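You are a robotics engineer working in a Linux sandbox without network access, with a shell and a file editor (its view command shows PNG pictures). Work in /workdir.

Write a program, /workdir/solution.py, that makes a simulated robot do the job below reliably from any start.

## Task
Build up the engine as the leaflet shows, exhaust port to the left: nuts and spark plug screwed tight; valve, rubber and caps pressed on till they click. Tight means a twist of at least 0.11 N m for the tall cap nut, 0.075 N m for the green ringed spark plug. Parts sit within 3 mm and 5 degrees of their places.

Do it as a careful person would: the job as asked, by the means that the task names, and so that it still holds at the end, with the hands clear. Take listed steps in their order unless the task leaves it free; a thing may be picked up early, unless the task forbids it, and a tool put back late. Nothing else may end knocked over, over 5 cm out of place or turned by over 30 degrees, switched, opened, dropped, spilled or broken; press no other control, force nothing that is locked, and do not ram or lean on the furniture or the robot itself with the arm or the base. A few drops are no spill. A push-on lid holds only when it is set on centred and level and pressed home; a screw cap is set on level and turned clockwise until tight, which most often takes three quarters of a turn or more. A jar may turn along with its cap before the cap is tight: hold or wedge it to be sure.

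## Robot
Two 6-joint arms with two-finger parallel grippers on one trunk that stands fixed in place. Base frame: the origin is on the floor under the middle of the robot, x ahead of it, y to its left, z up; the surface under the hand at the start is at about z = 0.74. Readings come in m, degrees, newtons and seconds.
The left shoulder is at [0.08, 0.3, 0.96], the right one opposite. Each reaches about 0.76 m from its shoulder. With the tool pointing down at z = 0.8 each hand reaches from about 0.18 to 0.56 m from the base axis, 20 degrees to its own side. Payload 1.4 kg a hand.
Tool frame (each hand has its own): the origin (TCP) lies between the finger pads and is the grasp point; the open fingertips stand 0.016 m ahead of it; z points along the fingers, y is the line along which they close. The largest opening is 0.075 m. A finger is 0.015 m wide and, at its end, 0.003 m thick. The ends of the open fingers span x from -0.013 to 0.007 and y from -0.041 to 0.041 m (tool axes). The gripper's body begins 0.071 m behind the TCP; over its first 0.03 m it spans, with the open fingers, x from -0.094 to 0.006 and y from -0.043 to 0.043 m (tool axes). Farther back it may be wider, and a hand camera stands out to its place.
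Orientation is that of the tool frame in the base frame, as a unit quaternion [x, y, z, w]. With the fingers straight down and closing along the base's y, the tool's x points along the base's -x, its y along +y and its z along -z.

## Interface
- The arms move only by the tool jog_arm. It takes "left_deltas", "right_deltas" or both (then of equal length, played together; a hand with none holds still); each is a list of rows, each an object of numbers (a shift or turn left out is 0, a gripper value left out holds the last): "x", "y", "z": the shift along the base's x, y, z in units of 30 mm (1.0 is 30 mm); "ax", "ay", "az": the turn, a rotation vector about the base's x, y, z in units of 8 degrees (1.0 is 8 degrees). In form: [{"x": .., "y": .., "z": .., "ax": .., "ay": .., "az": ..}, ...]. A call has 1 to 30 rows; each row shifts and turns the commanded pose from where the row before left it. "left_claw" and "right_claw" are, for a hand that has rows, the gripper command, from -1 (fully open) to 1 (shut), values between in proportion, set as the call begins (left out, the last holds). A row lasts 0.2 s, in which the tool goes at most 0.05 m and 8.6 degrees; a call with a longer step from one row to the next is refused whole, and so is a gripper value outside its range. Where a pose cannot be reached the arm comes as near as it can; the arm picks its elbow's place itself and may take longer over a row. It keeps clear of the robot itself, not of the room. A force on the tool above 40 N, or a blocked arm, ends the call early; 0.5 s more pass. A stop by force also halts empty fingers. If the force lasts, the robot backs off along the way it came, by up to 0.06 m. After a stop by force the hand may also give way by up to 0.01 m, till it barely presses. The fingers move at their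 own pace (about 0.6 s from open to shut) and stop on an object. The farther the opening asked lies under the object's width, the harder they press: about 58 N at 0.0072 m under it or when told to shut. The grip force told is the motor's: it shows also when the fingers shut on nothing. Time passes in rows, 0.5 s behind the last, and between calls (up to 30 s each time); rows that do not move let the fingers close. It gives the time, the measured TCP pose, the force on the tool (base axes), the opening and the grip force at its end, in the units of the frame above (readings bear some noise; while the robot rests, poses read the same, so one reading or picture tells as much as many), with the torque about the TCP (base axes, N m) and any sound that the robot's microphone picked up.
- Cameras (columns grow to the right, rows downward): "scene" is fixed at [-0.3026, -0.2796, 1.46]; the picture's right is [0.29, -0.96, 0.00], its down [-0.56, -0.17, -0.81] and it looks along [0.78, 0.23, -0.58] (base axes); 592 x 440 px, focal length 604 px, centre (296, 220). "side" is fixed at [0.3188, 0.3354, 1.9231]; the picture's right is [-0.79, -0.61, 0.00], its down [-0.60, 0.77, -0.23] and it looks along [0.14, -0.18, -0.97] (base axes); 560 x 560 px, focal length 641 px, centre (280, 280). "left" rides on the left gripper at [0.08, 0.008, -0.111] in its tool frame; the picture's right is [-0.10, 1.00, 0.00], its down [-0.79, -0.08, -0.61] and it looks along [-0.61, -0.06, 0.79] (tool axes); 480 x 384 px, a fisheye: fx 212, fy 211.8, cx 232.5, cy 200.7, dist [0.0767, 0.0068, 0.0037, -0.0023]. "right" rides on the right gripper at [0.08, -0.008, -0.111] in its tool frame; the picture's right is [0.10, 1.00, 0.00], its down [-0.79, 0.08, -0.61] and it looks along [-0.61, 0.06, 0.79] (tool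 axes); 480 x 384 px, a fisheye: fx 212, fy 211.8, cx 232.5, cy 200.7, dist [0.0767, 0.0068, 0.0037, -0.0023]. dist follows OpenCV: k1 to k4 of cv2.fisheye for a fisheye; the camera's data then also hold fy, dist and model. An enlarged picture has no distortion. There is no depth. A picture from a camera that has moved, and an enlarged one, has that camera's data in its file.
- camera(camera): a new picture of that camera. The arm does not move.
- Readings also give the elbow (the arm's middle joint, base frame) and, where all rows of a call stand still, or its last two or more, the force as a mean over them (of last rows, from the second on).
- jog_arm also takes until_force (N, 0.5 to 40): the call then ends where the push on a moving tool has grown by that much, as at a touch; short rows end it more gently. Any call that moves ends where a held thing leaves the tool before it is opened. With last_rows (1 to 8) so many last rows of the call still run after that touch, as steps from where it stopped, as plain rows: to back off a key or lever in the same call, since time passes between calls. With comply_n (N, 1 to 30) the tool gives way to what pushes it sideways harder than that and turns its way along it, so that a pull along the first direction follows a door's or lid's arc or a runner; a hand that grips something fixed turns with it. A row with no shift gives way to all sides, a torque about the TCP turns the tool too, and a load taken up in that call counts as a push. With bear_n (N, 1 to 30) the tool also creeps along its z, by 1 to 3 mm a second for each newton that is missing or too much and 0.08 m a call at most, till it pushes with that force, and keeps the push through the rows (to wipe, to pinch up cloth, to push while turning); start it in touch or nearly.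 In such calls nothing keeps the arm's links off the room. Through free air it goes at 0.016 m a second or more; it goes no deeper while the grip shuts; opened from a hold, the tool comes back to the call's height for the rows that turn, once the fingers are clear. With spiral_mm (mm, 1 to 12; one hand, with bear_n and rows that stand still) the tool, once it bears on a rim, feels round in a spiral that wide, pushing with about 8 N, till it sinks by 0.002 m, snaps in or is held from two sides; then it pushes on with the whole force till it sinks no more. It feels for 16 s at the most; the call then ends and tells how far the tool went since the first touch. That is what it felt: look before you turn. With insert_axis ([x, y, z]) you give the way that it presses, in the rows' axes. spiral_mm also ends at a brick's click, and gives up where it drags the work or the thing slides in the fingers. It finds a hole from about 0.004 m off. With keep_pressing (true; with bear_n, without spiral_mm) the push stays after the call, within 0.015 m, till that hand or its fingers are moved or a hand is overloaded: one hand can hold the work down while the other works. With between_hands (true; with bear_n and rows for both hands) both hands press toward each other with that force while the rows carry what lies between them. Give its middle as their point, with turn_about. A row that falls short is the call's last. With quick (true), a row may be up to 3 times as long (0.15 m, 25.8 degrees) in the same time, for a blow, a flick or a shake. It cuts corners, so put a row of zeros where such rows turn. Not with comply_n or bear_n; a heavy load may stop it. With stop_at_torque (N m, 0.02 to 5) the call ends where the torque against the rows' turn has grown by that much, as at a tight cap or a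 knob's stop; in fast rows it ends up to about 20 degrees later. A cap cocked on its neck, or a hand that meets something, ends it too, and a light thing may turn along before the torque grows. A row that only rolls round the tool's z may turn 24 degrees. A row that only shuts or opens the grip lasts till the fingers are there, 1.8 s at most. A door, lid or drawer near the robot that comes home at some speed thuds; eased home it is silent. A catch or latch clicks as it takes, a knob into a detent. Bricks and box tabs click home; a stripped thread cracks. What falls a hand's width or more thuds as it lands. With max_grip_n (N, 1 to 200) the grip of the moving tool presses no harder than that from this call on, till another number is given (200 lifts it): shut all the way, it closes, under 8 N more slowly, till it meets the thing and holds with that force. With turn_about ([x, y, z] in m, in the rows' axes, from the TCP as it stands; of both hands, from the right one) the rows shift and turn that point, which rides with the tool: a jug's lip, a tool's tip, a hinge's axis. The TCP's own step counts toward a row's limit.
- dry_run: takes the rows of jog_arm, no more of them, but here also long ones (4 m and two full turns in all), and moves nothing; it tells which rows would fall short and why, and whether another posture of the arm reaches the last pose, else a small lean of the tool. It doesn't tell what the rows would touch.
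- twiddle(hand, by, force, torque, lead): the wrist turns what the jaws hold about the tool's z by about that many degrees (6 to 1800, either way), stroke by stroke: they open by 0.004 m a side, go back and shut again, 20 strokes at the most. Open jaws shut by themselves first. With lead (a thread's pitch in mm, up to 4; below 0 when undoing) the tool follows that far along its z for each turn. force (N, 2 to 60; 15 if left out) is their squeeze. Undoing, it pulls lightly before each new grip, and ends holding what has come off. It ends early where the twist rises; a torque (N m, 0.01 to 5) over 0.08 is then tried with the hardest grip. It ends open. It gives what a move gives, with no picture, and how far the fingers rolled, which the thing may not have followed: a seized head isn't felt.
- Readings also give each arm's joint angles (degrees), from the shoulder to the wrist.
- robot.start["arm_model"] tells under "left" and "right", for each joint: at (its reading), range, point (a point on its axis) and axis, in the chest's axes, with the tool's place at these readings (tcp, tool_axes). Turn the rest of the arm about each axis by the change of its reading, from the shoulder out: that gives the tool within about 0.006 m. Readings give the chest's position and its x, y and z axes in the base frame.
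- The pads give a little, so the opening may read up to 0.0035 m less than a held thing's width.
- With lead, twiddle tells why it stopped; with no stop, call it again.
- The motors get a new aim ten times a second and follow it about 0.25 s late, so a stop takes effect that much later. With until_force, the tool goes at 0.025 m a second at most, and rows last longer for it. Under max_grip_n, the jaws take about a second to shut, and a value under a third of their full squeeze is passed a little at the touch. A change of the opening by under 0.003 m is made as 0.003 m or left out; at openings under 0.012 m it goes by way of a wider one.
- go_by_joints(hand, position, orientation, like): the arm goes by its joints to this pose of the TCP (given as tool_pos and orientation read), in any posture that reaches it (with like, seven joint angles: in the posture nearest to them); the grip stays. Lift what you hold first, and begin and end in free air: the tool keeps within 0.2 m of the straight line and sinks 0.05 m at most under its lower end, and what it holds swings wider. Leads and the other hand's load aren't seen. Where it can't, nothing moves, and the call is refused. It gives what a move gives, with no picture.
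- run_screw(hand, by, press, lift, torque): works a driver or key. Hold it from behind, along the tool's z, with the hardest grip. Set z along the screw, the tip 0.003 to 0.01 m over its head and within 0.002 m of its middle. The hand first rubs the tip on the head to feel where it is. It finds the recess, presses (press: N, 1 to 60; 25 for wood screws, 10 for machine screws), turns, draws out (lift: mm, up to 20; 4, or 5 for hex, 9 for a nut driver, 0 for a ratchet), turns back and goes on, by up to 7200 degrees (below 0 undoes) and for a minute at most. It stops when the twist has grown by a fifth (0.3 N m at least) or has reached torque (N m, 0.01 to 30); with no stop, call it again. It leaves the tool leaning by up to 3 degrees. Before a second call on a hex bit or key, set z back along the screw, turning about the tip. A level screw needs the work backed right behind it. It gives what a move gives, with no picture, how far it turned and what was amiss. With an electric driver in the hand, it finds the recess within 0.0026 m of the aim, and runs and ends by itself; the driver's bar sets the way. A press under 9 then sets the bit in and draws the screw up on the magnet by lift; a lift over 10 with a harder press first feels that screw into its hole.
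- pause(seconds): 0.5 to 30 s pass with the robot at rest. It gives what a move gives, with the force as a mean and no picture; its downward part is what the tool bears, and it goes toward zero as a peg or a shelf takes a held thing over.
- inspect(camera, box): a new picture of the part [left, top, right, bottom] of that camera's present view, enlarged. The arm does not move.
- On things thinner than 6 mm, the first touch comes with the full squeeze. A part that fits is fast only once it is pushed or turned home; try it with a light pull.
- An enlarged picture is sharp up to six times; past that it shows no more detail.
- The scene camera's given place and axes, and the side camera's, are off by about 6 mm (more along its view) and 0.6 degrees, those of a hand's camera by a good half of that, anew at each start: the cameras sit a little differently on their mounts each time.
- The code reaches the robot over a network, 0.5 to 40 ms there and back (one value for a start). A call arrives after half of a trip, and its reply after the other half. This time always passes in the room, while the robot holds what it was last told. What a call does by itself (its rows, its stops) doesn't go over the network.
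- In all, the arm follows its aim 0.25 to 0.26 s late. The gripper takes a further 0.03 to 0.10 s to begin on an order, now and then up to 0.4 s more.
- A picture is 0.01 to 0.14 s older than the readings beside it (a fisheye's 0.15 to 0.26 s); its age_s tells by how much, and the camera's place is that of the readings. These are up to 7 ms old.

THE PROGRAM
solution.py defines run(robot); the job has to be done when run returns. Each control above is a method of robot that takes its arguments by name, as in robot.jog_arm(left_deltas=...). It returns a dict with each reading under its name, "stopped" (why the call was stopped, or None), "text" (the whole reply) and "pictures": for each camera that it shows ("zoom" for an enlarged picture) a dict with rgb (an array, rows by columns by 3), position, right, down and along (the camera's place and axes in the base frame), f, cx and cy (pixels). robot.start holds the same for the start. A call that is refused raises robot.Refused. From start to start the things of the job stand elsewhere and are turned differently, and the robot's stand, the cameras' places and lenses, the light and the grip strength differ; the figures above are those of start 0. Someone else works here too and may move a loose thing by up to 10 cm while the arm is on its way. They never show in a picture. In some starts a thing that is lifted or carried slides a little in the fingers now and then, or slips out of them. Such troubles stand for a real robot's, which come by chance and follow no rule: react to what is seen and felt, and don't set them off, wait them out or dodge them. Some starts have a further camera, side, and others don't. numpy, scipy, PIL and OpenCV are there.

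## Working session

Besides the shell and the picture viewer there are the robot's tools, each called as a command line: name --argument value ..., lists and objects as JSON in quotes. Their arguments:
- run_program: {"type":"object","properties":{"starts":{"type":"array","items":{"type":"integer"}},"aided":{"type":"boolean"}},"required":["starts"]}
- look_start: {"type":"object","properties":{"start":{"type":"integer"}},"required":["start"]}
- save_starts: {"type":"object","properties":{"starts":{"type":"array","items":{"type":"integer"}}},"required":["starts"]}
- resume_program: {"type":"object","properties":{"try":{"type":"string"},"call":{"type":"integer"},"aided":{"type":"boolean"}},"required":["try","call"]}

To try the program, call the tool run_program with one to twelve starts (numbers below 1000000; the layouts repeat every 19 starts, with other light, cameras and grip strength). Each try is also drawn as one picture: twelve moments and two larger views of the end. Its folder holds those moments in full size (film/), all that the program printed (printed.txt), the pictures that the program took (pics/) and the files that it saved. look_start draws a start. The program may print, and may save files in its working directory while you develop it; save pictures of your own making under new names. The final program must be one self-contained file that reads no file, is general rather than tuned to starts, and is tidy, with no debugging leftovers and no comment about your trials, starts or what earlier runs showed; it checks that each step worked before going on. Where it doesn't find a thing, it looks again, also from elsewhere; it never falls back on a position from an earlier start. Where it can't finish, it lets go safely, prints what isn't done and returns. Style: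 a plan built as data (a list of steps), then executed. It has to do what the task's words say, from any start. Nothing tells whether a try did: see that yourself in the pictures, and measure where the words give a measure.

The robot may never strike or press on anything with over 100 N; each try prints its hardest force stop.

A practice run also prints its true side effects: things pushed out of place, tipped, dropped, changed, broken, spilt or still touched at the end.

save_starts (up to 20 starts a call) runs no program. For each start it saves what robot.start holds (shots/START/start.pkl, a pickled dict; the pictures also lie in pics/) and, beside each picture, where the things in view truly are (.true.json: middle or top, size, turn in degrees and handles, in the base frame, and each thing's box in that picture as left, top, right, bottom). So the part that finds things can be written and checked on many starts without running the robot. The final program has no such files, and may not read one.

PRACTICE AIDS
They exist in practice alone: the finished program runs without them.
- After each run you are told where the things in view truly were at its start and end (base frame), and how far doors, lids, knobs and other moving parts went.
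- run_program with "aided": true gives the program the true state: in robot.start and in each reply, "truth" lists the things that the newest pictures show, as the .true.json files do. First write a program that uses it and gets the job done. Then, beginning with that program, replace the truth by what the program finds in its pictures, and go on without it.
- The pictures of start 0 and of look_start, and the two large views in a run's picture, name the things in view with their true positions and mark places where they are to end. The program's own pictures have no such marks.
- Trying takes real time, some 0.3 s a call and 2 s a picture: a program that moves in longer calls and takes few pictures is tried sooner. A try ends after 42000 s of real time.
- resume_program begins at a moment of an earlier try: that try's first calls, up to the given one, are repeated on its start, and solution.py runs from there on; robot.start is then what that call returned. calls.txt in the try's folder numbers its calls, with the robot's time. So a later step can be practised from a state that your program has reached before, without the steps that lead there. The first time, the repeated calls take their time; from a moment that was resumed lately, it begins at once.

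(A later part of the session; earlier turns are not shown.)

```bash
cd /workdir; cat src/e_arm.py
```

```text
# ---------------------------------------------------------------- the room and the arms

class Body(Frame):
    """A thing with a shape and a pose."""

    def __init__(self, name, shape, T, parent=None, halo=-0.25 * MM):
        super().__init__(T, parent, shape)
        self.name, self.halo = name, halo

    def centre(self):
        return apply(self.world(), self.shape.middle)


def trunk_shape():
    s = Shape(10)
    s.box((-250, -431, 785), (160, 431, 865), "black")
    for side in (1, -1):
        s.lathe([(54, 850), (54, 1015)], "black", at(60, side * 300))
    s.box((-160, -50, 895), (-30, 50, 1500), "black")
    return s.finish()


class Room:
    """Everything that stands on or by the bench."""

    def __init__(self):
        self.trunk = Body("trunk", trunk_shape(), np.eye(4), halo=4 * MM)
        self.bodies = []
        self.engine = None
        self.walls = np.zeros((0, 4))

    def clearance(self, balls, skip=(), table=True):
        """The least gap between the balls (rows of x, y, z and radius) and the things."""
        balls = balls.reshape(-1, 4)
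        least = (balls[:, 2] - balls[:, 3]).min() - TABLE if table else 1.0
        for wall in self.walls:
            least = min(least, (balls[:, :3] @ wall[:3] + wall[3] - balls[:, 3]).min())
        low, high = (balls[:, :3] - balls[:, 3:]).min(0), (balls[:, :3] + balls[:, 3:]).max(0)
        for body in self.bodies:
            centre = body.centre()
            if body not in skip and norm(centre - np.clip(centre, low, high)) < body.shape.radius + 0.04:
                least = min(least, body.shape.gap(apply(inv(body.world()), balls[:, :3]), balls[:, 3]))
        return least

    def touching(self, balls, skip):
        """For each set of balls: whether any of them is inside a thing."""
        hit = np.zeros(len(balls), bool)
        for body in self.bodies + [self.trunk]:
            near = np.linalg.norm(balls[:, 0, :3] - body.centre(), axis=1) < body.shape.radius + 0.22
            for chunk in np.array_split(np.flatnonzero(near & ~hit & (body not in skip)), len(balls) // 300 + 1):
                points, radii = apply(inv(body.world()), balls[chunk, :, :3]), balls[chunk, :, 3]
                inside = np.linalg.norm(points - np.clip(points, body.shape.low, body.shape.high), axis=2) <= radii
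                inside[inside] = body.shape.distance(points[inside]) < radii[inside]
                hit[chunk] = inside.any(1)
        return hit

    def floor(self, points):
        """The height of what there is to rest on under each point."""
        heights = np.full(points.shape[:-1], TABLE)
        for body in self.bodies:
            if body.shape.floors:
                local = apply(inv(body.world()), points)
                for x, y, wide, deep, top in body.shape.floors:
                    heights[(np.abs(local[..., 0] - x) < wide) & (np.abs(local[..., 1] - y) < deep)] = TABLE + top
        return heights

    def dropped(self, shape, T):
        """A pose, lowered or raised till the shape rests on something."""
        points = apply(T, shape.skin[:, :3])
        return shifted(T, Z * (self.floor(points) - points[:, 2]).max())


def carried(poses, balls):
    """Balls given in a frame, at each of its poses."""
    points = balls[:, :3] @ np.swapaxes(poses[..., :3, :3], -1, -2) + poses[..., None, :3, 3]
    return np.concatenate([points, np.broadcast_to(balls[:, 3:], points.shape[:-1] + (1,))], -1)


def hand_balls(opening):
    """Balls that cover the hand; those far from the fingertips are padded, since their place is less sure."""
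    finger = FINGER_BALLS + [0, opening / 2, 0, 0]
    balls = np.vstack([finger, finger * [1, -1, 1, 1], PALM_BALLS])
    balls[:, 3] += 0.03 * np.maximum(np.linalg.norm(balls[:, :3] * [1, 0, 1], axis=1) - 0.02, 0)
    return balls


def stance(yaw, pitch, roll=0.0):
    """Tool orientations that lean from straight down towards a heading, then roll about the fingers."""
    return turns(2, yaw) @ turns(1, -pitch) @ DOWN @ turns(2, roll)


def poses_of(positions, matrices):
    T = np.zeros(np.broadcast_shapes(np.shape(positions)[:-1], np.shape(matrices)[:-2]) + (4, 4))
    T[..., :3, :3], T[..., :3, 3], T[..., 3, 3] = matrices, positions, 1
    return T


FOLDED = np.radians([-5, -55, 126, 56, 90, 0])
ROOM_TO_LIMITS = 4 * DEG
MOST_OPEN = 0.075
JOINT_COST = np.array([1.5, 1.0, 1.0, 0.6, 0.6, 0.4])
UNLOADED = np.array([True, False, False, False, True, True])
JITTER = np.array([0.08, 0.13, 0.17, 0.2, 0.2, 0.3]) * DEG
TUG = np.array([1.7, 1.15, 1.15, 1.15, 1.15, 1.15])
STIFFNESS = np.array([80.0, 80.0, 80.0, 10.0, 10.0, 10.0])


class Arm:
    """One arm with its hand and camera. Poses are the true ones, as far as they are known."""

    def __init__(self, robot, side, room):
        self.robot, self.side, self.room = robot, side, room
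        self.linkage = Linkage(robot.start, side)
        self.lens = robot.start["pictures"][side]
        self.other = self.load = self.command = None
        self.gripped = 0.0
        self.fix, self.fixed_at = np.eye(4), FOLDED
        self.q, self.slack = FOLDED, np.zeros(6)
        self.adrift, self.clicks, self.bench = True, 0, None
        self.boost, self.tugged = TUG, np.zeros(6)
        self.droop, self.drag, self.lessons = np.radians([0, -0.3, 0, 0, 0, 0]), np.zeros(6), np.zeros(6)
        self.read(robot.start)
        axes = rot(rotvec(np.c_[self.lens["right"], self.lens["down"], self.lens["along"]]))
        self.mount = inv(self.told) @ pose(self.lens["position"], axes)

    # ---- readings

    def read(self, reply):
        self.reply = reply
        self.told = pose(reply[self.side + "_tool_pos"], Rotation.from_quat(reply[self.side + "_orientation"]).as_matrix())
        before, self.q = self.q, self.linkage.angles(reply[self.side + "_joint angles"], self.told[:3, 3])
        self.opening = float(reply[self.side + "_opening"])
        if self.command is None:
            self.command = self.q
        self.aim = self.command - self.burden(self.q)
        lead = self.aim - self.q
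        loose = np.where(np.abs(lead) > 0.15 * DEG, np.sign(lead), self.slack + (self.q - before) / (0.16 * DEG))
        self.slack = np.clip(np.where(UNLOADED, loose, lead / self.friction(self.q)), -1, 1)
        self.hand = Frame(self.correction(self.q) @ self.modelled())
        self.fingers = [Body("finger", shape, pose((0, side * self.opening / 2, 0)), self.hand, 0.6 * MM)
                        for side, shape in FINGERS.items()]
        self.palm = Body("palm", PALM, np.eye(4), self.hand, 3 * MM)
        if self.load is not None:
            self.load.parent = self.hand

    def modelled(self):
        return self.linkage.true(self.q, self.slack)[2]

    def correction(self, q):
        """What the last sighting of the engine added to the model; it fades away from that posture."""
        share = math.exp(-(norm(q - self.fixed_at) / 0.6) ** 2)
        anchor = self.linkage.links(self.fixed_at)[2]
        return blend(anchor, self.fix @ anchor, share) @ inv(anchor)

    def learn(self):
        """Keep what a fit has found of the hand's pose."""
        self.fix, self.fixed_at = self.hand.T @ inv(self.modelled()), self.q

    def postures(self, T):
        """The readings that give these poses of the hand, and the room left to the joints' limits."""
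        middle = self.linkage.readings(T.reshape(-1, 4, 4)[-1])[0]
        return self.linkage.readings(inv(self.correction(middle)) @ T)

    def heft(self, q):
        """The torque with which each joint carries the load."""
        if self.load is None:
            return 0.0
        points, axes, T = self.linkage.links(q)
        centre = (T @ np.r_[apply(self.load.T, self.load.shape.middle), 1])[..., None, :3]
        return self.load.kind.weight * np.cross(axes, centre - points)[..., 2]

    def friction(self, q):
        """How far the command must be ahead of each joint to keep it moving."""
        degrees = np.array([0.48, 0.35, 0.6, 1.0, 0.95, 0.74]) + np.abs(self.linkage.weight(q)) * [0, 0.12, 0.08, 0.25, 0, 0]
        return (degrees + np.abs(self.heft(q)) * np.array([0, 0.18, 0.13, 0.7, 0.7, 0.7])) * DEG + self.drag

    def burden(self, q):
        """How far the command must be ahead of each joint to carry the arm and its load."""
        return self.droop + self.heft(q) / STIFFNESS

    # ---- keeping clear

    def limb_balls(self, q):
        points, axes, _ = self.linkage.true(q)
        back = unit(points[..., 2, :] - points[..., 3, :])
        knee = points[..., 2, :] + 0.055 * np.cross(axes[..., 2, :], back)
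        spans = [(points[..., 1, :], points[..., 2, :], 5, 0.05), (knee, points[..., 3, :], 6, 0.045),
                 (points[..., 4, :], points[..., 4, :] - 0.06 * axes[..., 4, :], 3, 0.04)]
        return np.stack([np.concatenate([a + (b - a) * share, np.full(a.shape[:-1] + (1,), radius)], -1)
                         for a, b, count, radius in spans for share in np.linspace(0, 1, count)], -2)

    def outline(self, q):
        """A few coarse balls for the whole arm."""
        hand = np.array([(-0.04, 0, -0.15, 0.04), (-0.07, 0, -0.07, 0.06), (-0.02, 0, -0.07, 0.06),
                         (-0.01, 0, -0.015, 0.045), (0.04, 0, -0.122, 0.025), (0.088, 0, -0.122, 0.025)])
        if self.load is not None:
            hand = np.vstack([hand, np.r_[apply(self.load.T, self.load.shape.middle), self.load.shape.radius]])
        return np.concatenate([self.limb_balls(q), carried(self.linkage.true(q)[2], hand)], -2)

    def apart(self, q, other_q):
        """The least gap between the arms, beyond that which the robot keeps by itself."""
        a, b = self.outline(q).reshape(-1, 1, 4), self.other.outline(other_q).reshape(1, -1, 4)
        return float((np.linalg.norm(a[..., :3] - b[..., :3], axis=2) - a[..., 3] - b[..., 3]).min()) - 0.022

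    def clearance(self, q, opening=None, skip=(), table=True):
        """The least gap between the empty arm, in any of these postures, and the room or the trunk."""
        balls, limbs = hand_balls(self.opening if opening is None else opening), self.limb_balls(q)
        hand, told = carried(self.linkage.true(q)[2], balls), carried(self.linkage.links(q)[2], balls[:-6])
        outer = np.concatenate([part for one in (hand, told) for part in (one[..., ::4, :], one[..., -len(PALM_BALLS):, :])]
                               + [limbs[..., 6:, :] + [0, 0, 0, 0.01]], -2).reshape(-1, 4)
        least = min(self.room.trunk.shape.gap(outer[:, :3], outer[:, 3]) - 0.006,
                    self.room.clearance(limbs[..., 3:, :], skip) - 0.006)
        return least if least < 0 else min(least, self.room.clearance(hand, skip, table))

    def free(self, path):
        """The least gap on a way through open space, the load and the other arm included."""
        skip = [self.load]
        least = min(self.apart(path, self.other.q), self.clearance(path, skip=skip))
        if self.load is not None and least > 0:
            load = carried(self.linkage.true(path)[2] @ self.load.T, self.load.shape.skin)
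            outer = load.reshape(-1, 4)
            least = min(least, self.room.clearance(load, skip), self.room.trunk.shape.gap(outer[:, :3], outer[:, 3]))
        return least

    def divided(self, corners, shift, turn_by):
        """Postures along straight lines in joint space, close enough for the tool to move in such steps."""
        path = [corners[0][None]]
        for a, b in zip(corners, corners[1:]):
            T = self.linkage.links(np.linspace(a, b, 9))[2]
            steps = np.array([gap(P, Q) for P, Q in zip(T, T[1:])])
            count = 8 * max(np.linalg.norm(steps[:, :3], axis=1).max() / shift,
                            np.linalg.norm(steps[:, 3:], axis=1).max() / turn_by)
            path.append(np.linspace(a, b, int(count) + 2)[1:])
        return np.vstack(path)

    def detours(self, start, goal):
        yield []
        for lift in (8, 16, 28):
            up = np.array([0, -lift, 0, lift / 2, 0, 0]) * DEG
            yield [(start + goal) / 2 + up]
            yield [start + up]
            yield [goal + up]
            yield [start + up, goal + up]
        yield [np.r_[q[0], FOLDED[1:]] for q in (start, goal)]
        chance = np.random.default_rng(0)
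        for spread in np.linspace(0.1, 0.5, 60):
            up = np.array([0, -spread, 0, 0, 0, 0])
            yield [q + up + chance.normal(0, spread / 2, 6) for q in (start, goal)]

    def route(self, goal):
        """Corners in joint space of a free way to a posture."""
        ends = [min(self.free(q[None]), 0.02) - 0.003 for q in (self.q, goal)]
        limits = self.linkage.limits + [ROOM_TO_LIMITS, -ROOM_TO_LIMITS]
        for detour in self.detours(self.q, goal):
            corners = [self.q] + [np.clip(q, np.maximum(limits[:, 0], [-2, -2, 0.5, -2, 0, -3]), limits[:, 1])
                                  for q in detour] + [goal]
            path = self.divided(corners, 0.02, 8 * DEG)
            if (self.free(path[:3]) > min(ends) and self.free(path[-3:]) > min(ends)
                    and (len(path) < 7 or self.free(path[3:-3]) > max(min(ends), 0.012))):
                return corners
        raise Trouble(f"the {self.side} arm finds no free way")

    # ---- moving

    def play(self, aims, **options):
        """Command these postures, one a row. Tells why the arm stopped early, if it did."""
        rows, last, aims = [], self.linkage.links(self.command)[2], np.asarray(aims)
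        for T in self.linkage.links(aims + self.burden(aims))[2]:
            step = gap(last, T)
            count = int(max(norm(step[:3]) / 0.049, norm(step[3:]) / (8.5 * DEG))) + 1
            values = np.r_[step[:3] / 0.03, step[3:] / (8 * DEG)] / count
            for k in range(count):
                rows.append((dict(zip(("x", "y", "z", "ax", "ay", "az"), values.tolist())),
                             pose(last[:3, 3] + step[:3] * (k + 1) / count,
                                  rot(step[3:] * (k + 1) / count) @ last[:3, :3])))
            last = T
        for first in range(0, len(rows), 30):
            part = rows[first:first + 30]
            try:
                reply = self.robot.jog_arm(**{self.side + "_deltas": [row for row, _ in part]}, **options)
            except self.robot.Refused as refusal:
                return str(refusal)
            self.clicks += any(sound in reply["text"].partition("heard")[2] for sound in ("snap", "click"))
            trouble = reply["stopped"] or ("out of reach" if "out of reach" in reply["text"] else None)
            self.command = None if trouble else self.linkage.solve(part[-1][1])[0]
            self.adrift |= bool(options)
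            self.read(reply)
            self.other.read(reply)
            if trouble:
                self.adrift = self.other.adrift = True
                return trouble
        return None

    def follow(self, path, rest=2, push=0.0, free=False, wait=0, **options):
        """Go along postures, with the command ahead of each joint by its friction and by a push."""
        path, self.tugged = np.vstack([self.q, path]), np.zeros(6)
        leads, lead = [], np.clip((self.aim - self.q) / self.friction(self.q), -1, 1)
        for k in range(1, len(path)):
            ahead = path[min(k + 2, len(path) - 1)] - path[k - 1]
            moving = np.minimum(np.abs(ahead) / (0.12 * DEG), 1) ** 2
            lead = moving * np.sign(ahead) + (1 - moving) * lead * 0.5
            leads.append(lead)
        aims = path[1:] + np.array(leads) * (self.friction(path[1:]) - self.linkage.errors[PLAY]) + push
        eased = [path[-1]] if self.load is not None and self.load.kind.weight else []
        trouble = self.play(np.vstack([self.q] * wait + [aims] + [aims[-1]] * rest + eased), **options)
        record('follow', self, path)
        if trouble:
            raise Trouble(f"the {self.side} arm was stopped: {trouble}")
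        if free and rest > 1 and not eased:
            way = np.sign(path[-1] - path[-2]) * (np.abs(path[-1] - path[-2]) > 0.2 * DEG)
            self.lessons += np.abs(way)
            change = np.abs(way) * np.clip(self.q - path[-1], -DEG, DEG) * np.maximum(1 / (self.lessons + 6), 0.04)
            self.droop, self.drag = self.droop - change, np.maximum(self.drag - change * way, -0.25 * DEG)

    def travel(self, goal, rest=2):
        """Go through open space to a posture."""
        self.anchor()
        speed = 0.04 if self.load is None else 0.032
        self.follow(self.divided(self.route(goal), speed, 8 * DEG)[1:], rest, free=True)
        if np.abs(self.q - goal).max() > 6 * DEG:
            raise Trouble(f"the {self.side} arm did not get through")

    def anchor(self):
        """Set the command anew: the rows only add to it, and it strays at a stop or while the hand touches things."""
        if not self.adrift:
            return
        T = self.linkage.links(self.command)[2]
        try:
            reply = self.robot.go_by_joints(hand=self.side, position=T[:3, 3].tolist(),
                                            orientation=Rotation.from_matrix(T[:3, :3]).as_quat().tolist(),
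                                            like=list(self.reply[self.side + "_joint angles"]))
        except self.robot.Refused:
            return
        self.adrift = False
        self.read(reply)
        self.other.read(reply)

    def park(self):
        if np.abs(self.q - FOLDED).max() > 6 * DEG:
            self.travel(FOLDED, rest=0)

    def lift(self, shift, step=0.008, rest=2):
        """Go straight by a shift, or as much of it as the arm reaches. Tells whether it moved."""
        for share in (1, 0.7, 0.4):
            goal = shifted(self.hand.T, share * shift)
            if self.postures(goal)[1] > -DEG:
                self.glide(goal, step, rest)
                return True
        return False

    def retreat(self):
        """Lift the hand and its load till they are clear of things."""
        for _ in range(7):
            way = exit_way(self.hand.T) if self.load is None else Z
            if self.free(self.q[None]) > 0.006 or not self.lift(0.025 * way, rest=1):
                return

    def glide(self, goal, step=0.012, rest=2, free=False):
        """Go straight to a pose."""
        way = gap(self.hand.T, goal)
        count = int(max(norm(way[:3]) / step, norm(way[3:]) / (500 * step * DEG))) + 1
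        path, room = self.postures(np.array([blend(self.hand.T, goal, (k + 1) / count) for k in range(count)]))
        if room.min() < -3 * DEG:
            raise Trouble(f"the {self.side} arm cannot reach")
        self.follow(path, rest, free=free)

    def sinking(self, point):
        """The way in which a point of the hand goes down when the shoulder alone turns."""
        return unit(self.linkage.jacobian(self.q, point)[:3, 1])

    def nudge_by(self, error, point, weights):
        """Make up for a small shift and turn of a point of the hand, by a short tug on the fewest joints."""
        J, error, options = weights @ self.linkage.jacobian(self.q, point), weights @ error, []
        for chosen in itertools.product((0, 1), repeat=6):
            step = np.linalg.solve((J * chosen).T @ (J * chosen) + 1e-4 * np.eye(6), (J * chosen).T @ error)
            options.append((norm(error - J @ step) ** 2 + norm(J * chosen * JITTER) ** 2, step))
        step = min(options[1:], key=lambda option: option[0])[1]
        way, start, play = np.sign(step), self.q, self.linkage.errors[PLAY]
        link = start + play * self.slack
        end, friction = link + step - play * way, self.friction(start) * way
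        boost = np.where(way * self.tugged > 0, self.boost, TUG)
        tug, hold = (np.where(step, end + friction * share, self.aim) for share in (boost, 0.55))
        if self.play([tug, tug, hold]):
            self.anchor()
        share = (self.q + play * self.slack - link) / np.where(step, step, np.nan)
        trace('   step', self.side, step / DEG, 'share', share, 'boost', boost, 'friction', friction / DEG)
        boost = np.clip(boost + 0.12 * (share < 0.35) + 0.08 * (share < 0.1) - 0.16 * (share > 1.5), TUG - 0.3, TUG + 1.2)
        self.boost, self.tugged = np.where(step, boost, self.boost), np.where(step, way, self.tugged)

    def settle(self, goal, tolerance=1.2 * MM, tries=4):
        """Bring the fingertips close to where a pose puts them."""
        weights = np.diag([1, 1, 1, 0.02, 0.02, 0.02])
        for _ in range(tries):
            error = gap(self.hand.T, goal)
            trace('settle', weights @ error * 1000)
            if norm(weights @ error) < tolerance:
                break
            self.nudge_by(error, self.hand.T[:3, 3], weights)

    def sink(self, point, depth):
        """Lower a point of the hand by turning the shoulder alone, which keeps it from straying sideways."""
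        rate = -self.linkage.jacobian(self.q, point)[2, 1]
        end, lead = self.q[1] + depth / rate, self.friction(self.q)[1] * 1.1
        aims = np.tile(self.q + (self.aim - self.q) * 0.5, (6, 1))
        for _ in range(2 + bool(np.any(self.heft(self.q)))):
            aims[:, 1] = np.interp(range(6), (0, 4), (self.q[1], end)) + lead
            self.play(aims)
            trace('  sink', depth * 1000, 'short', (end - self.q[1]) * rate * 1000)
            if (end - self.q[1]) * rate < 2.5 * MM:
                break
            lead += min(end - self.q[1], 0.6 * DEG)
        self.adrift = True

    def leaning(self, force, point):
        """The lead of the command with which a point of the hand pushes with a force."""
        torque = self.linkage.jacobian(self.q, point)[:3].T @ force
        return torque / STIFFNESS

    def shake(self, point, radius, twist, force):
        """Stir a point of the hand round in small circles, and twist it to and fro, while it pushes down."""
        shares = np.abs(np.sin(np.linspace(0, math.pi, 22)[1:])) ** 0.5
        circles = [shifted(about(point, rot(Z * twist * share * math.sin(k * 0.6))) @ self.hand.T,
                           radius * share * compass(k * math.pi / 4)) for k, share in enumerate(shares)]
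        push = np.outer(np.maximum.accumulate(shares), self.leaning(-force * Z, point))
        self.follow(self.postures(np.array(circles))[0], rest=1, push=push)
        trace('  shake', force, G6(circles[-1], self.hand.T))
        self.play([self.q])

    def press(self, point, force):
        """Push a point of the hand down with a force, and ease off again."""
        self.anchor()
        start, lead = self.q, self.leaning(-force * Z, point)
        way = gap(*self.linkage.links(np.array([start, start + lead]))[2])
        shares = np.linspace(0, 1, min(int(max(norm(way[:3]) / 0.03, norm(way[3:]) / (6 * DEG))) + 2, 14))
        self.play(start + np.r_[shares[1:], 1, 1, shares[-2::-1]][:, None] * lead)
        self.adrift = True

    def claw(self, opening, force=200):
        """The order to open or shut the fingers; they press with this force at the most."""
        return {self.side + "_claw": float(np.clip(1 - 2 * opening / MOST_OPEN, -1, 1)), "max_grip_n": force}

    def has_lost(self):
        return self.load is not None and self.opening < 0.4 * self.gripped

    def check_load(self):
        if self.has_lost():
            raise Trouble(f"the {self.load.name} has slipped out of the fingers")

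    def jaws(self, opening, force=200, rows=1):
        return self.play([self.aim] * rows, **self.claw(opening, force))

    # ---- seeing

    def box_round(self, centre, half):
        """The box of the fisheye picture whose enlargement covers a square, given as slopes off the axis."""
        lens = self.lens
        matrix = np.array([[lens["f"], 0, lens["cx"]], [0, lens.get("fy", lens["f"]), lens["cy"]], [0, 0, 1.0]])
        dist, size = np.array(lens["dist"], float), lens["rgb"].shape[1::-1]
        corners = np.array([[-1, -1], [1, -1], [1, 1], [-1, 1.0]])
        pixels = cv2.fisheye.distortPoints((centre + half * corners)[None], matrix, dist)[0]
        box = np.array([max(pixels[0, 0], pixels[3, 0]), max(pixels[0, 1], pixels[1, 1]),
                        min(pixels[1, 0], pixels[2, 0]), min(pixels[2, 1], pixels[3, 1])])
        box[:2] = np.clip(box[:2], 0, np.array(size) - 20.0)
        box[2:] = np.clip(box[2:], box[:2] + 20, size)
        return box.tolist()

    def picture(self, point, radius):
        """An enlarged picture of the ball round a point."""
        local = apply(inv(self.hand.T @ self.mount), point)
        depth = max(local[2], 0.03)
        half = min(max(radius * norm(local) / depth ** 2, 0.17), 1.1)
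        reply = self.robot.inspect(camera=self.side, box=self.box_round(np.clip(local[:2] / depth, -1.3, 1.3), half))
        view = View(reply["pictures"]["zoom"], Frame(self.mount, self.hand))
        view.arm, view.covers = self, self.fingers + [self.palm]
        view.limbs = np.vstack([self.limb_balls(self.q)[:11], self.other.outline(self.other.q)])
        return view

    def cover(self):
        """The arm as another camera sees it."""
        return self.fingers + [self.palm, Body("camera", CAMERA, np.eye(4), self.hand, 2 * MM)]

    def viewpoints(self, point, far, rise, want=None):
        """Postures from which the camera sees a point past the fingers, the most convenient first."""
        outward = heading(point - self.linkage.foot)
        yaw, pitch, roll, distance = (a.ravel() for a in np.meshgrid(
            outward + np.arange(-180, 180, 15) * DEG, np.arange(90 - rise[1], 91 - rise[0], 8) * DEG,
            np.array([-70, -35, 0, 35, 70]) * DEG, np.linspace(*far, 4)))
        R = stance(yaw, pitch, roll)
        eyes = point - R[:, :, 2] * distance[:, None]
        R = R @ turns(1, np.array(11 * DEG))
        q, room = self.linkage.readings(poses_of(eyes - R @ self.mount[:3, 3], R))
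        cost = np.linalg.norm((q - self.q) * JOINT_COST, axis=1) + 8 * (distance - far[0])
        if want is not None:
            cost += want(eyes)
        order = [k for k in np.argsort(cost) if room[k] > 2 * ROOM_TO_LIMITS]
        return q[order], eyes[order]

    def face(self, point, far=(0.2, 0.32), rise=(35, 90), want=None, sees=None, avoid=None):
        """Take the camera to where it sees a point. Tells whether there is such a place."""
        ways = 0
        for q, eye in zip(*self.viewpoints(point, far, rise, want)):
            if avoid is not None and self.apart(q, avoid) < 0.008:
                continue
            if (sees is None or sees(eye)) and self.free(q[None]) > 0.025:
                try:
                    self.travel(q, rest=3)
                    return True
                except Trouble:
                    ways += 1
                    if ways > 2:
                        break
        return False
```

```bash
cd /workdir/runs; ls 073_start46 | head -20; tail -5 073_start46/calls.txt | cut -c1-200; tail -25 073_start46/log.txt | cut -c1-220; tail -5 073_start46/printed.txt | cut -c1-300; for s in 38 41 44 46 50 54 58 61 62 71 72 74; do echo $s $(tail -1 073_start$s/calls.txt | cut -c1-60) $(ls 073_start$s/pics | wc -l) $(du -sm 073_start$s | cut -f1); done
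```

```text
calls.txt
ck_1036.0_943.pkl
ck_1036.0_945.pkl
ck_1098.5_1010.pkl
ck_1098.5_1012.pkl
ck_1157.0_1068.pkl
ck_1165.3_1075.pkl
ck_122.1_125.pkl
ck_1271.4_1162.pkl
ck_1548.7_1276.pkl
ck_1678.2_1374.pkl
ck_1979.1_1497.pkl
ck_2099.0_1581.pkl
ck_224.4_198.pkl
ck_224.4_200.pkl
ck_2413.6_1716.pkl
ck_2688.7_1897.pkl
ck_289.9_263.pkl
ck_289.9_265.pkl
ck_3086.3_2088.pkl
2168 3214.3 s jog_arm
2169 3215.1 s go_by_joints
2170 3217.1 s jog_arm
2171 3221.5 s jog_arm
2172 3223.6 s jog_arm
2144 locate plug [0.88 0.87 0.94 0.76 0.74 0.77 0.62 0.64 0.62 0.77 0.72 0.58] [ 2.54 -0.37 -0.68 -2.36 -2.81 43.06]
2144 stroke right 17 42.00
2148 lock right [0.85] [ 0.16 -1.51 -0.16  0.3  -0.25  0.11]
2149 gauge 0.85 [0.03 0.   4.53] tilt 1.35 phase 52.35
2151   twist 0.09 27.50 [-0.62  0.68  0.88 -0.18 -0.04  0.6 ]
2152   twist 0.09 27.50 [ 0.27  1.83  0.16  0.11 -0.22  0.45]
2154 settle [ 0.2  -1.2  -1.3  -0.03  0.03 -0.05]
2155   down [-1.41  1.92 -1.55  0.23  0.47  0.2 ]
2155 settle [ 1.41 -1.92  1.55 -0.08 -0.16 -0.07]
2156   twist 0.14 11.00 [ 1.75  1.15 -1.82 -0.08 -0.42  0.41]
2157   twist 0.09 11.00 [ 1.36 -0.36 -1.8  -0.05  0.12  0.34]
2159 settle [ 0.39 -0.59 -0.43  0.04  0.03  0.06]
2160   down [ 0.02  0.79 -1.96 -0.19  0.18 -0.1 ]
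2160 settle [-0.02 -0.79  1.96  0.07 -0.06  0.03]
2161   twist 0.14 11.00 [ 1.79  0.77 -2.69 -0.3  -0.21  0.34]
2162   twist 0.11 11.00 [ 0.92 -0.07 -2.51 -0.04 -0.01  0.56]
2164 settle [ 0.5  -1.21 -1.45 -0.04  0.06 -0.05]
2165   down [-0.84  1.86 -0.98  0.19  0.24  0.17]
2165 settle [ 0.84 -1.86  0.98 -0.07 -0.08 -0.06]
2166   twist 0.11 11.20 [ 1.76  0.95 -1.69 -0.11 -0.49  0.47]
2167   twist 0.10 11.20 [ 0.97 -0.26 -1.42 -0.03  0.31  0.3 ]
2169 settle [ 0.23 -0.48 -2.17 -0.06  0.1   0.01]
2170   down [-1.98  1.09 -1.17  0.18  0.71 -0.02]
2170 settle [ 1.98 -1.09  1.17 -0.06 -0.25  0.01]
2171   twist 0.12 11.00 [ 1.12  1.08 -1.84 -0.11 -0.04  0.2 ]
38 2205 3392.2 s jog_arm 1640 325
41 2842 4334.3 s jog_arm 2234 395
44 2166 3225.2 s jog_arm 1672 323
46 2172 3223.6 s jog_arm 1724 386
50 2064 3154.3 s jog_arm 1758 376
54 3031 4562.9 s jog_arm 2482 497
58 2369 3460.4 s jog_arm 1894 406
61 528 623.3 s jog_arm 546 126
62 2314 3512.8 s jog_arm 1738 366
71 2564 3835.8 s jog_arm 1960 419
72 2180 3234.6 s jog_arm 1730 364
74 2711 3932.6 s jog_arm 2330 444
```

```bash
cd /workdir/dev; cat harness.py main.py seg.sh
```

```text
import pickle,time,traceback,glob,os,sys
np.set_printoptions(precision=2,suppress=True,linewidth=170)
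QUIET=set()
def trace(tag,*a):
    if tag.strip() not in QUIET: print(ROBOT.n,tag,*[f'{x:.2f}' if isinstance(x,float) else x for x in a])
def G6(a,b): return gap(a,b)*np.repeat([1000,1/DEG],3)
def said(r): return ' / '.join(l[:90] for l in r['text'].split('\n') if not l.startswith(('left','right','chest')))
def describe(e,moves): return [(m.arm.side,'hold %d lean %.0f'%(m.hold,angle(m.grasp[:3,2],-Z)/DEG*np.sign(-m.grasp[2,0])),'skew %.0f'%(norm(rotvec(m.skew[:3,:3]))/DEG),round(m.opening*1000),apply(inv(e.engine.T),m.goal[:3,3]).round(2).tolist(),round(m.goal[2,2],1).item()) for m in moves]
def record(tag,arm,path):
    with open('moves.pkl','ab') as f: pickle.dump((tag,arm.side,path[-4:],arm.q,arm.aim,arm.linkage.weight(arm.q),arm.load.name if arm.load else None,np.r_[arm.reply[arm.side+'_ft_force'],arm.reply[arm.side+'_ft_torque']]),f)
class Counted:
    def __init__(s,robot): s.robot=robot;s.start=robot.start;s.Refused=robot.Refused;s.n=0;s.last=robot.start;s.log=[]
    def __getattr__(s,k):
        f=getattr(s.robot,k)
        def call(**a):
            s.n+=1;r=f(**a)
            if 't' in r: s.last=r
            with open('replies.pkl','ab') as o: pickle.dump((s.n,k,{**r,'pictures':{c:{**P,'rgb':None} for c,P in r.get('pictures',{}).items()}}),o)
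            with open('replies.txt','a') as o: o.write(f"{s.n} {k} {({x:(len(y) if x.endswith('deltas') else y) for x,y in a.items()})} stopped={r.get('stopped')} | "+' / '.join(l for l in r['text'].split('\n') if not l.startswith(('left_','right_','chest')))+'\n')
            return r
        return call
def _named():
    g={k:v for k,v in globals().items() if isinstance(v,(type,Shape)) or callable(v) and getattr(v,'__module__',None)==__name__ or type(v).__name__ in('Kind','Sort')}
    for k,v in list(g.items()):
        if type(v).__name__ in('Kind','Sort'): g[k+'.shape']=v.shape
    g.update({f'F{k}':v for k,v in FINGERS.items()})
    return g
def checkpoint(state,label=''):
    names={id(v):k for k,v in _named().items()};names[id(ROBOT)]='ROBOT'
    class P(pickle.Pickler):
        def persistent_id(s,o): return names.get(id(o))
    r=ROBOT.last
    with open(f"ck_{r['t']:.1f}_{ROBOT.n}.pkl",'wb') as f:
        pickle.dump((np.r_[r['left_tool_pos'],r['right_tool_pos']],ROBOT.n),f);P(f).dump(state)
    print(f"CK call {ROBOT.n} t {r['t']:.0f} cpu {time.process_time():.0f} {label}")
def load_ck(path,robot=None):
    names=_named();names['ROBOT']=robot
    class U(pickle.Unpickler):
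        def persistent_load(s,k): return names[k]
    with open(path,'rb') as f:
        n=pickle.load(f)[1];return U(f).load(),n
def restore():
    r=ROBOT.start
    if r['t']==0: return None
    if 'SNAP' in globals(): return from_snap(*SNAP)[0]
    here=np.r_[r['left_tool_pos'],r['right_tool_pos']]
    files=[f for f in sorted(glob.glob("/workdir/runs/*/ck_*.pkl"),reverse=True) if abs(float(f.split('ck_')[1].split('_')[0])-r['t'])<3+r['t']*.01]
    best=min(files,key=lambda f:round(norm(pickle.load(open(f,'rb'))[0]-here)*1000+.2*abs(float(f.split('ck_')[1].split('_')[0])-r['t']),1))
    state,ROBOT.n=load_ck(best,ROBOT);print('resumed',best,r['t'],(pickle.load(open(best,'rb'))[0]-here)*1000)
    if 'upgrade' in globals(): upgrade(state)
    for a in state.arms: a.read(r)
    return state
def pack(view,**kw):
    a=view.arm
    return dict(rgb=cv2.imencode('.png',view.rgb)[1],f=view.f,cx=view.centre[0]+.5,cy=view.centre[1]+.5,hand=view.frame.parent.T.copy(),mount=view.frame.T.copy(),
        side=a.side,opening=a.opening,q=a.q.copy(),oq=a.other.q.copy(),ohand=a.other.hand.T.copy(),oopening=a.other.opening,**kw)
def show(view,bodies,name='',covers=()):
    im=(255*(view.rgb[...,::-1]/255.)**(1/1.3)).astype(np.uint8).copy()
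    for k,b in enumerate(bodies):
        n,p,a=visible(view,b,covers,250,border=0)
        for u,v in view.project(apply(b.world(),p)): cv2.circle(im,(int(round(u*4)),int(round(v*4))),3,[(0,255,0),(255,255,0),(255,0,255),(0,255,255)][k%4],-1,cv2.LINE_AA,2)
    cv2.putText(im,f'{ROBOT.n} {name}',(4,14),0,.5,(0,255,255),1);cv2.imwrite(f'v{ROBOT.n:04d}_{len(glob.glob(f"v{ROBOT.n:04d}*"))}.jpg',im)
def run(robot):
    global ROBOT
    ROBOT=Counted(robot);out=sys.stdout;sys.stdout=open('log.txt','w',buffering=1)
    global STATE
    STATE=restore()
    try: script(ROBOT,STATE)
    except Exception:
        traceback.print_exc(file=sys.stdout)
        if STATE is not None: checkpoint(STATE,'crash')
    sys.stdout.close();sys.stdout=out;print(''.join(open('log.txt').readlines()[-2:])[-200:])
SHAPES={}
def snap(tag,e,args):
    names={id(v):k for k,v in _named().items()};names[id(ROBOT)]='ROBOT'
    class P(pickle.Pickler):
        def persistent_id(s,o):
            if id(o) in names: return names[id(o)]
            if isinstance(o,np.ndarray) and o.dtype==np.uint8 and o.size>50000: return ('blank',o.shape)
            if isinstance(o,Shape):
                if id(o) not in SHAPES:
                    SHAPES[id(o)]=(len(SHAPES),o)
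                    with open('shapes.pkl','ab') as f: pickle.dump(o.__dict__,f)
                return ('shape',SHAPES[id(o)][0])
    import io,zlib
    b=io.BytesIO();P(b).dump((e,args))
    with open('snaps.pkl','ab') as f: pickle.dump((tag,ROBOT.n,getattr(e,'done',0),zlib.compress(b.getvalue(),3)),f)
def _wrap(cls,name):
    f=getattr(cls,name)
    def g(self,*a,**k):
        if 'ROBOT' in globals() and not globals().get('OFFLINE'): snap(name,self,(a,k))
        return f(self,*a,**k)
    setattr(cls,name,g)
for _n in ('line_up','orient','examine','examine_load','locate','gauge','get_level','look_at','moves','search','stroke','put_down','triangulate'): _wrap(Job,_n)
def from_snap(run,n):
    """state of the last snapshot taken at call n of a run"""
    import io,zlib
    def every(path):
        with open(f'/workdir/runs/{run}/{path}','rb') as f:
            while 1:
                try: yield pickle.load(f)
                except EOFError: return
    shapes=[]
    for d in every('shapes.pkl'): o=Shape.__new__(Shape);o.__dict__.update(d);shapes.append(o)
    x=[x for x in every('snaps.pkl') if x[1]==n][0];names=_named();names['ROBOT']=ROBOT
    class U(pickle.Unpickler):
        def persistent_load(u,k): return (np.zeros(k[1],np.uint8) if k[0]=='blank' else shapes[k[1]]) if isinstance(k,tuple) else names[k]
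    e,(a,k)=U(io.BytesIO(zlib.decompress(x[3]))).load();ROBOT.n=n
    if 'upgrade' in globals(): upgrade(e)
    for arm in e.arms: arm.read(ROBOT.start)
    return e,a
def upgrade(e):
    pass
def script(robot,e):
    global STATE
    QUIET.update(['cand','found','mount'])
    if e is None:
        e=STATE=Job(robot);e.prepare()
        print('found',[(b.name,(apply(inv(e.engine.T),b.centre())*1000).round().tolist(),round(angle(b.T[:3,2],Z)/DEG),round(float(b.merit),2)) for b in e.room.bodies[1:]])
    failed=[];crashes=0;e.done=max(e.done,FIRST)
    while e.done<min(len(PLAN),LAST):
        try: e.work(PLAN[:LAST])
        except Exception:
            traceback.print_exc(file=sys.stdout);crashes+=1;checkpoint(e,'crash')
            if crashes<3: continue
        if e.done<min(len(PLAN),LAST):
            kind=PLAN[e.done].kind;failed.append((e.done,kind.name));print('FAILED',failed)
            if kind in (BARREL,HEAD,PLUG) or len(failed)>2: break
            e.done+=1+(kind is VALVE)
    e.recover()
    for a in e.arms: a.park()
    print('END',e.done,failed)
FIRST=0;LAST=99
ATTEMPTS=4
seg () 
{ 
    awk -v a=$2 -v b=$3 '{n=$1+0; if($1=="CK")n=$3; if(n>0)c=n} c>=a&&c<=b' ${RUN:-069}_start$1/log.txt | grep -v "step\|settle" | cut -c1-170
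}
```

```bash
cd /workdir/runs; ls 073_start46 | grep -v '^ck_\|^v[0-9]' ; ls -la --time-style=full-iso 073_start46/printed.txt 073_start46/log.txt 073_start46/calls.txt 073_start46/replies.txt; cat 073_start46/printed.txt | head; for s in 38 41 44 46 50 54 58 61 62 71 72 74; do echo $s $(grep ^CK 073_start$s/log.txt | tail -1) $(stat -c %y 073_start$s/log.txt | cut -c12-19) $(stat -c %y 073_start$s/ck_* | sort | head -1 | cut -c12-19); done; free -g; nproc; tail -3 073_start46/replies.txt | cut -c1-250; cat /sys/fs/cgroup/memory.max /sys/fs/cgroup/memory.events /sys/fs/cgroup/memory.peak 2>/dev/null; dmesg 2>/dev/null | tail -5
```

```text
calls.txt
film
film.png
log.txt
moves.pkl
pics
printed.txt
replies.pkl
replies.txt
shapes.pkl
snaps.pkl
solution.py
-rw-r--r-- 1 agent agent  46607 1970-01-01 00:00:00.000000000 +0000 073_start46/calls.txt
-rw-r--r-- 1 agent agent 120513 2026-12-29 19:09:44.291108965 +0000 073_start46/log.txt
-rw-r--r-- 1 agent agent      0 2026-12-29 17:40:47.769073713 +0000 073_start46/printed.txt
-rw-r--r-- 1 agent agent 358038 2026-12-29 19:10:56.507112011 +0000 073_start46/replies.txt
38 CK call 2202 t 3385 cpu 316 done 19 plug cap 19:34:31 17:41:00
41 CK call 2840 t 4329 cpu 373 done 19 plug cap 19:55:32 17:41:21
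44 CK call 2162 t 3216 cpu 281 done 19 plug cap 19:32:44 17:41:24
46 CK call 2142 t 3150 cpu 300 placed plug 19:09:44 17:41:51
50 CK call 2061 t 3144 cpu 421 done 19 plug cap 19:20:05 17:41:22
54 CK call 3028 t 4556 cpu 409 done 19 plug cap 20:02:34 17:41:36
58 CK call 2366 t 3454 cpu 335 done 19 plug cap 19:40:46 17:41:02
61 CK call 528 t 623 cpu 94 crash 17:56:24 17:41:05
62 CK call 2311 t 3506 cpu 277 done 19 plug cap 19:52:04 17:41:53
71 CK call 2562 t 3831 cpu 320 done 19 plug cap 19:45:48 17:41:51
72 CK call 2177 t 3228 cpu 297 done 19 plug cap 19:26:59 17:41:56
74 CK call 2708 t 3925 cpu 323 done 19 plug cap 19:44:27 17:41:06
               total        used        free      shared  buff/cache   available
Mem:               3           0           2           0           0           3
Swap:              0           0           0
2
2170 jog_arm {'right_deltas': 7} stopped=None | t: 3217.1 / right joints allow a turn about the tool's z of: [190.0, -50.0]
2171 jog_arm {'right_deltas': 19, 'right_claw': 1.0, 'max_grip_n': 30} stopped=None | t: 3221.5 / right joints allow a turn about the tool's z of: [80.0, -150.0]
2172 jog_arm {'right_deltas': 5} stopped=None | t: 3223.6 / right joints allow a turn about the tool's z of: [50.0, -190.0]
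```

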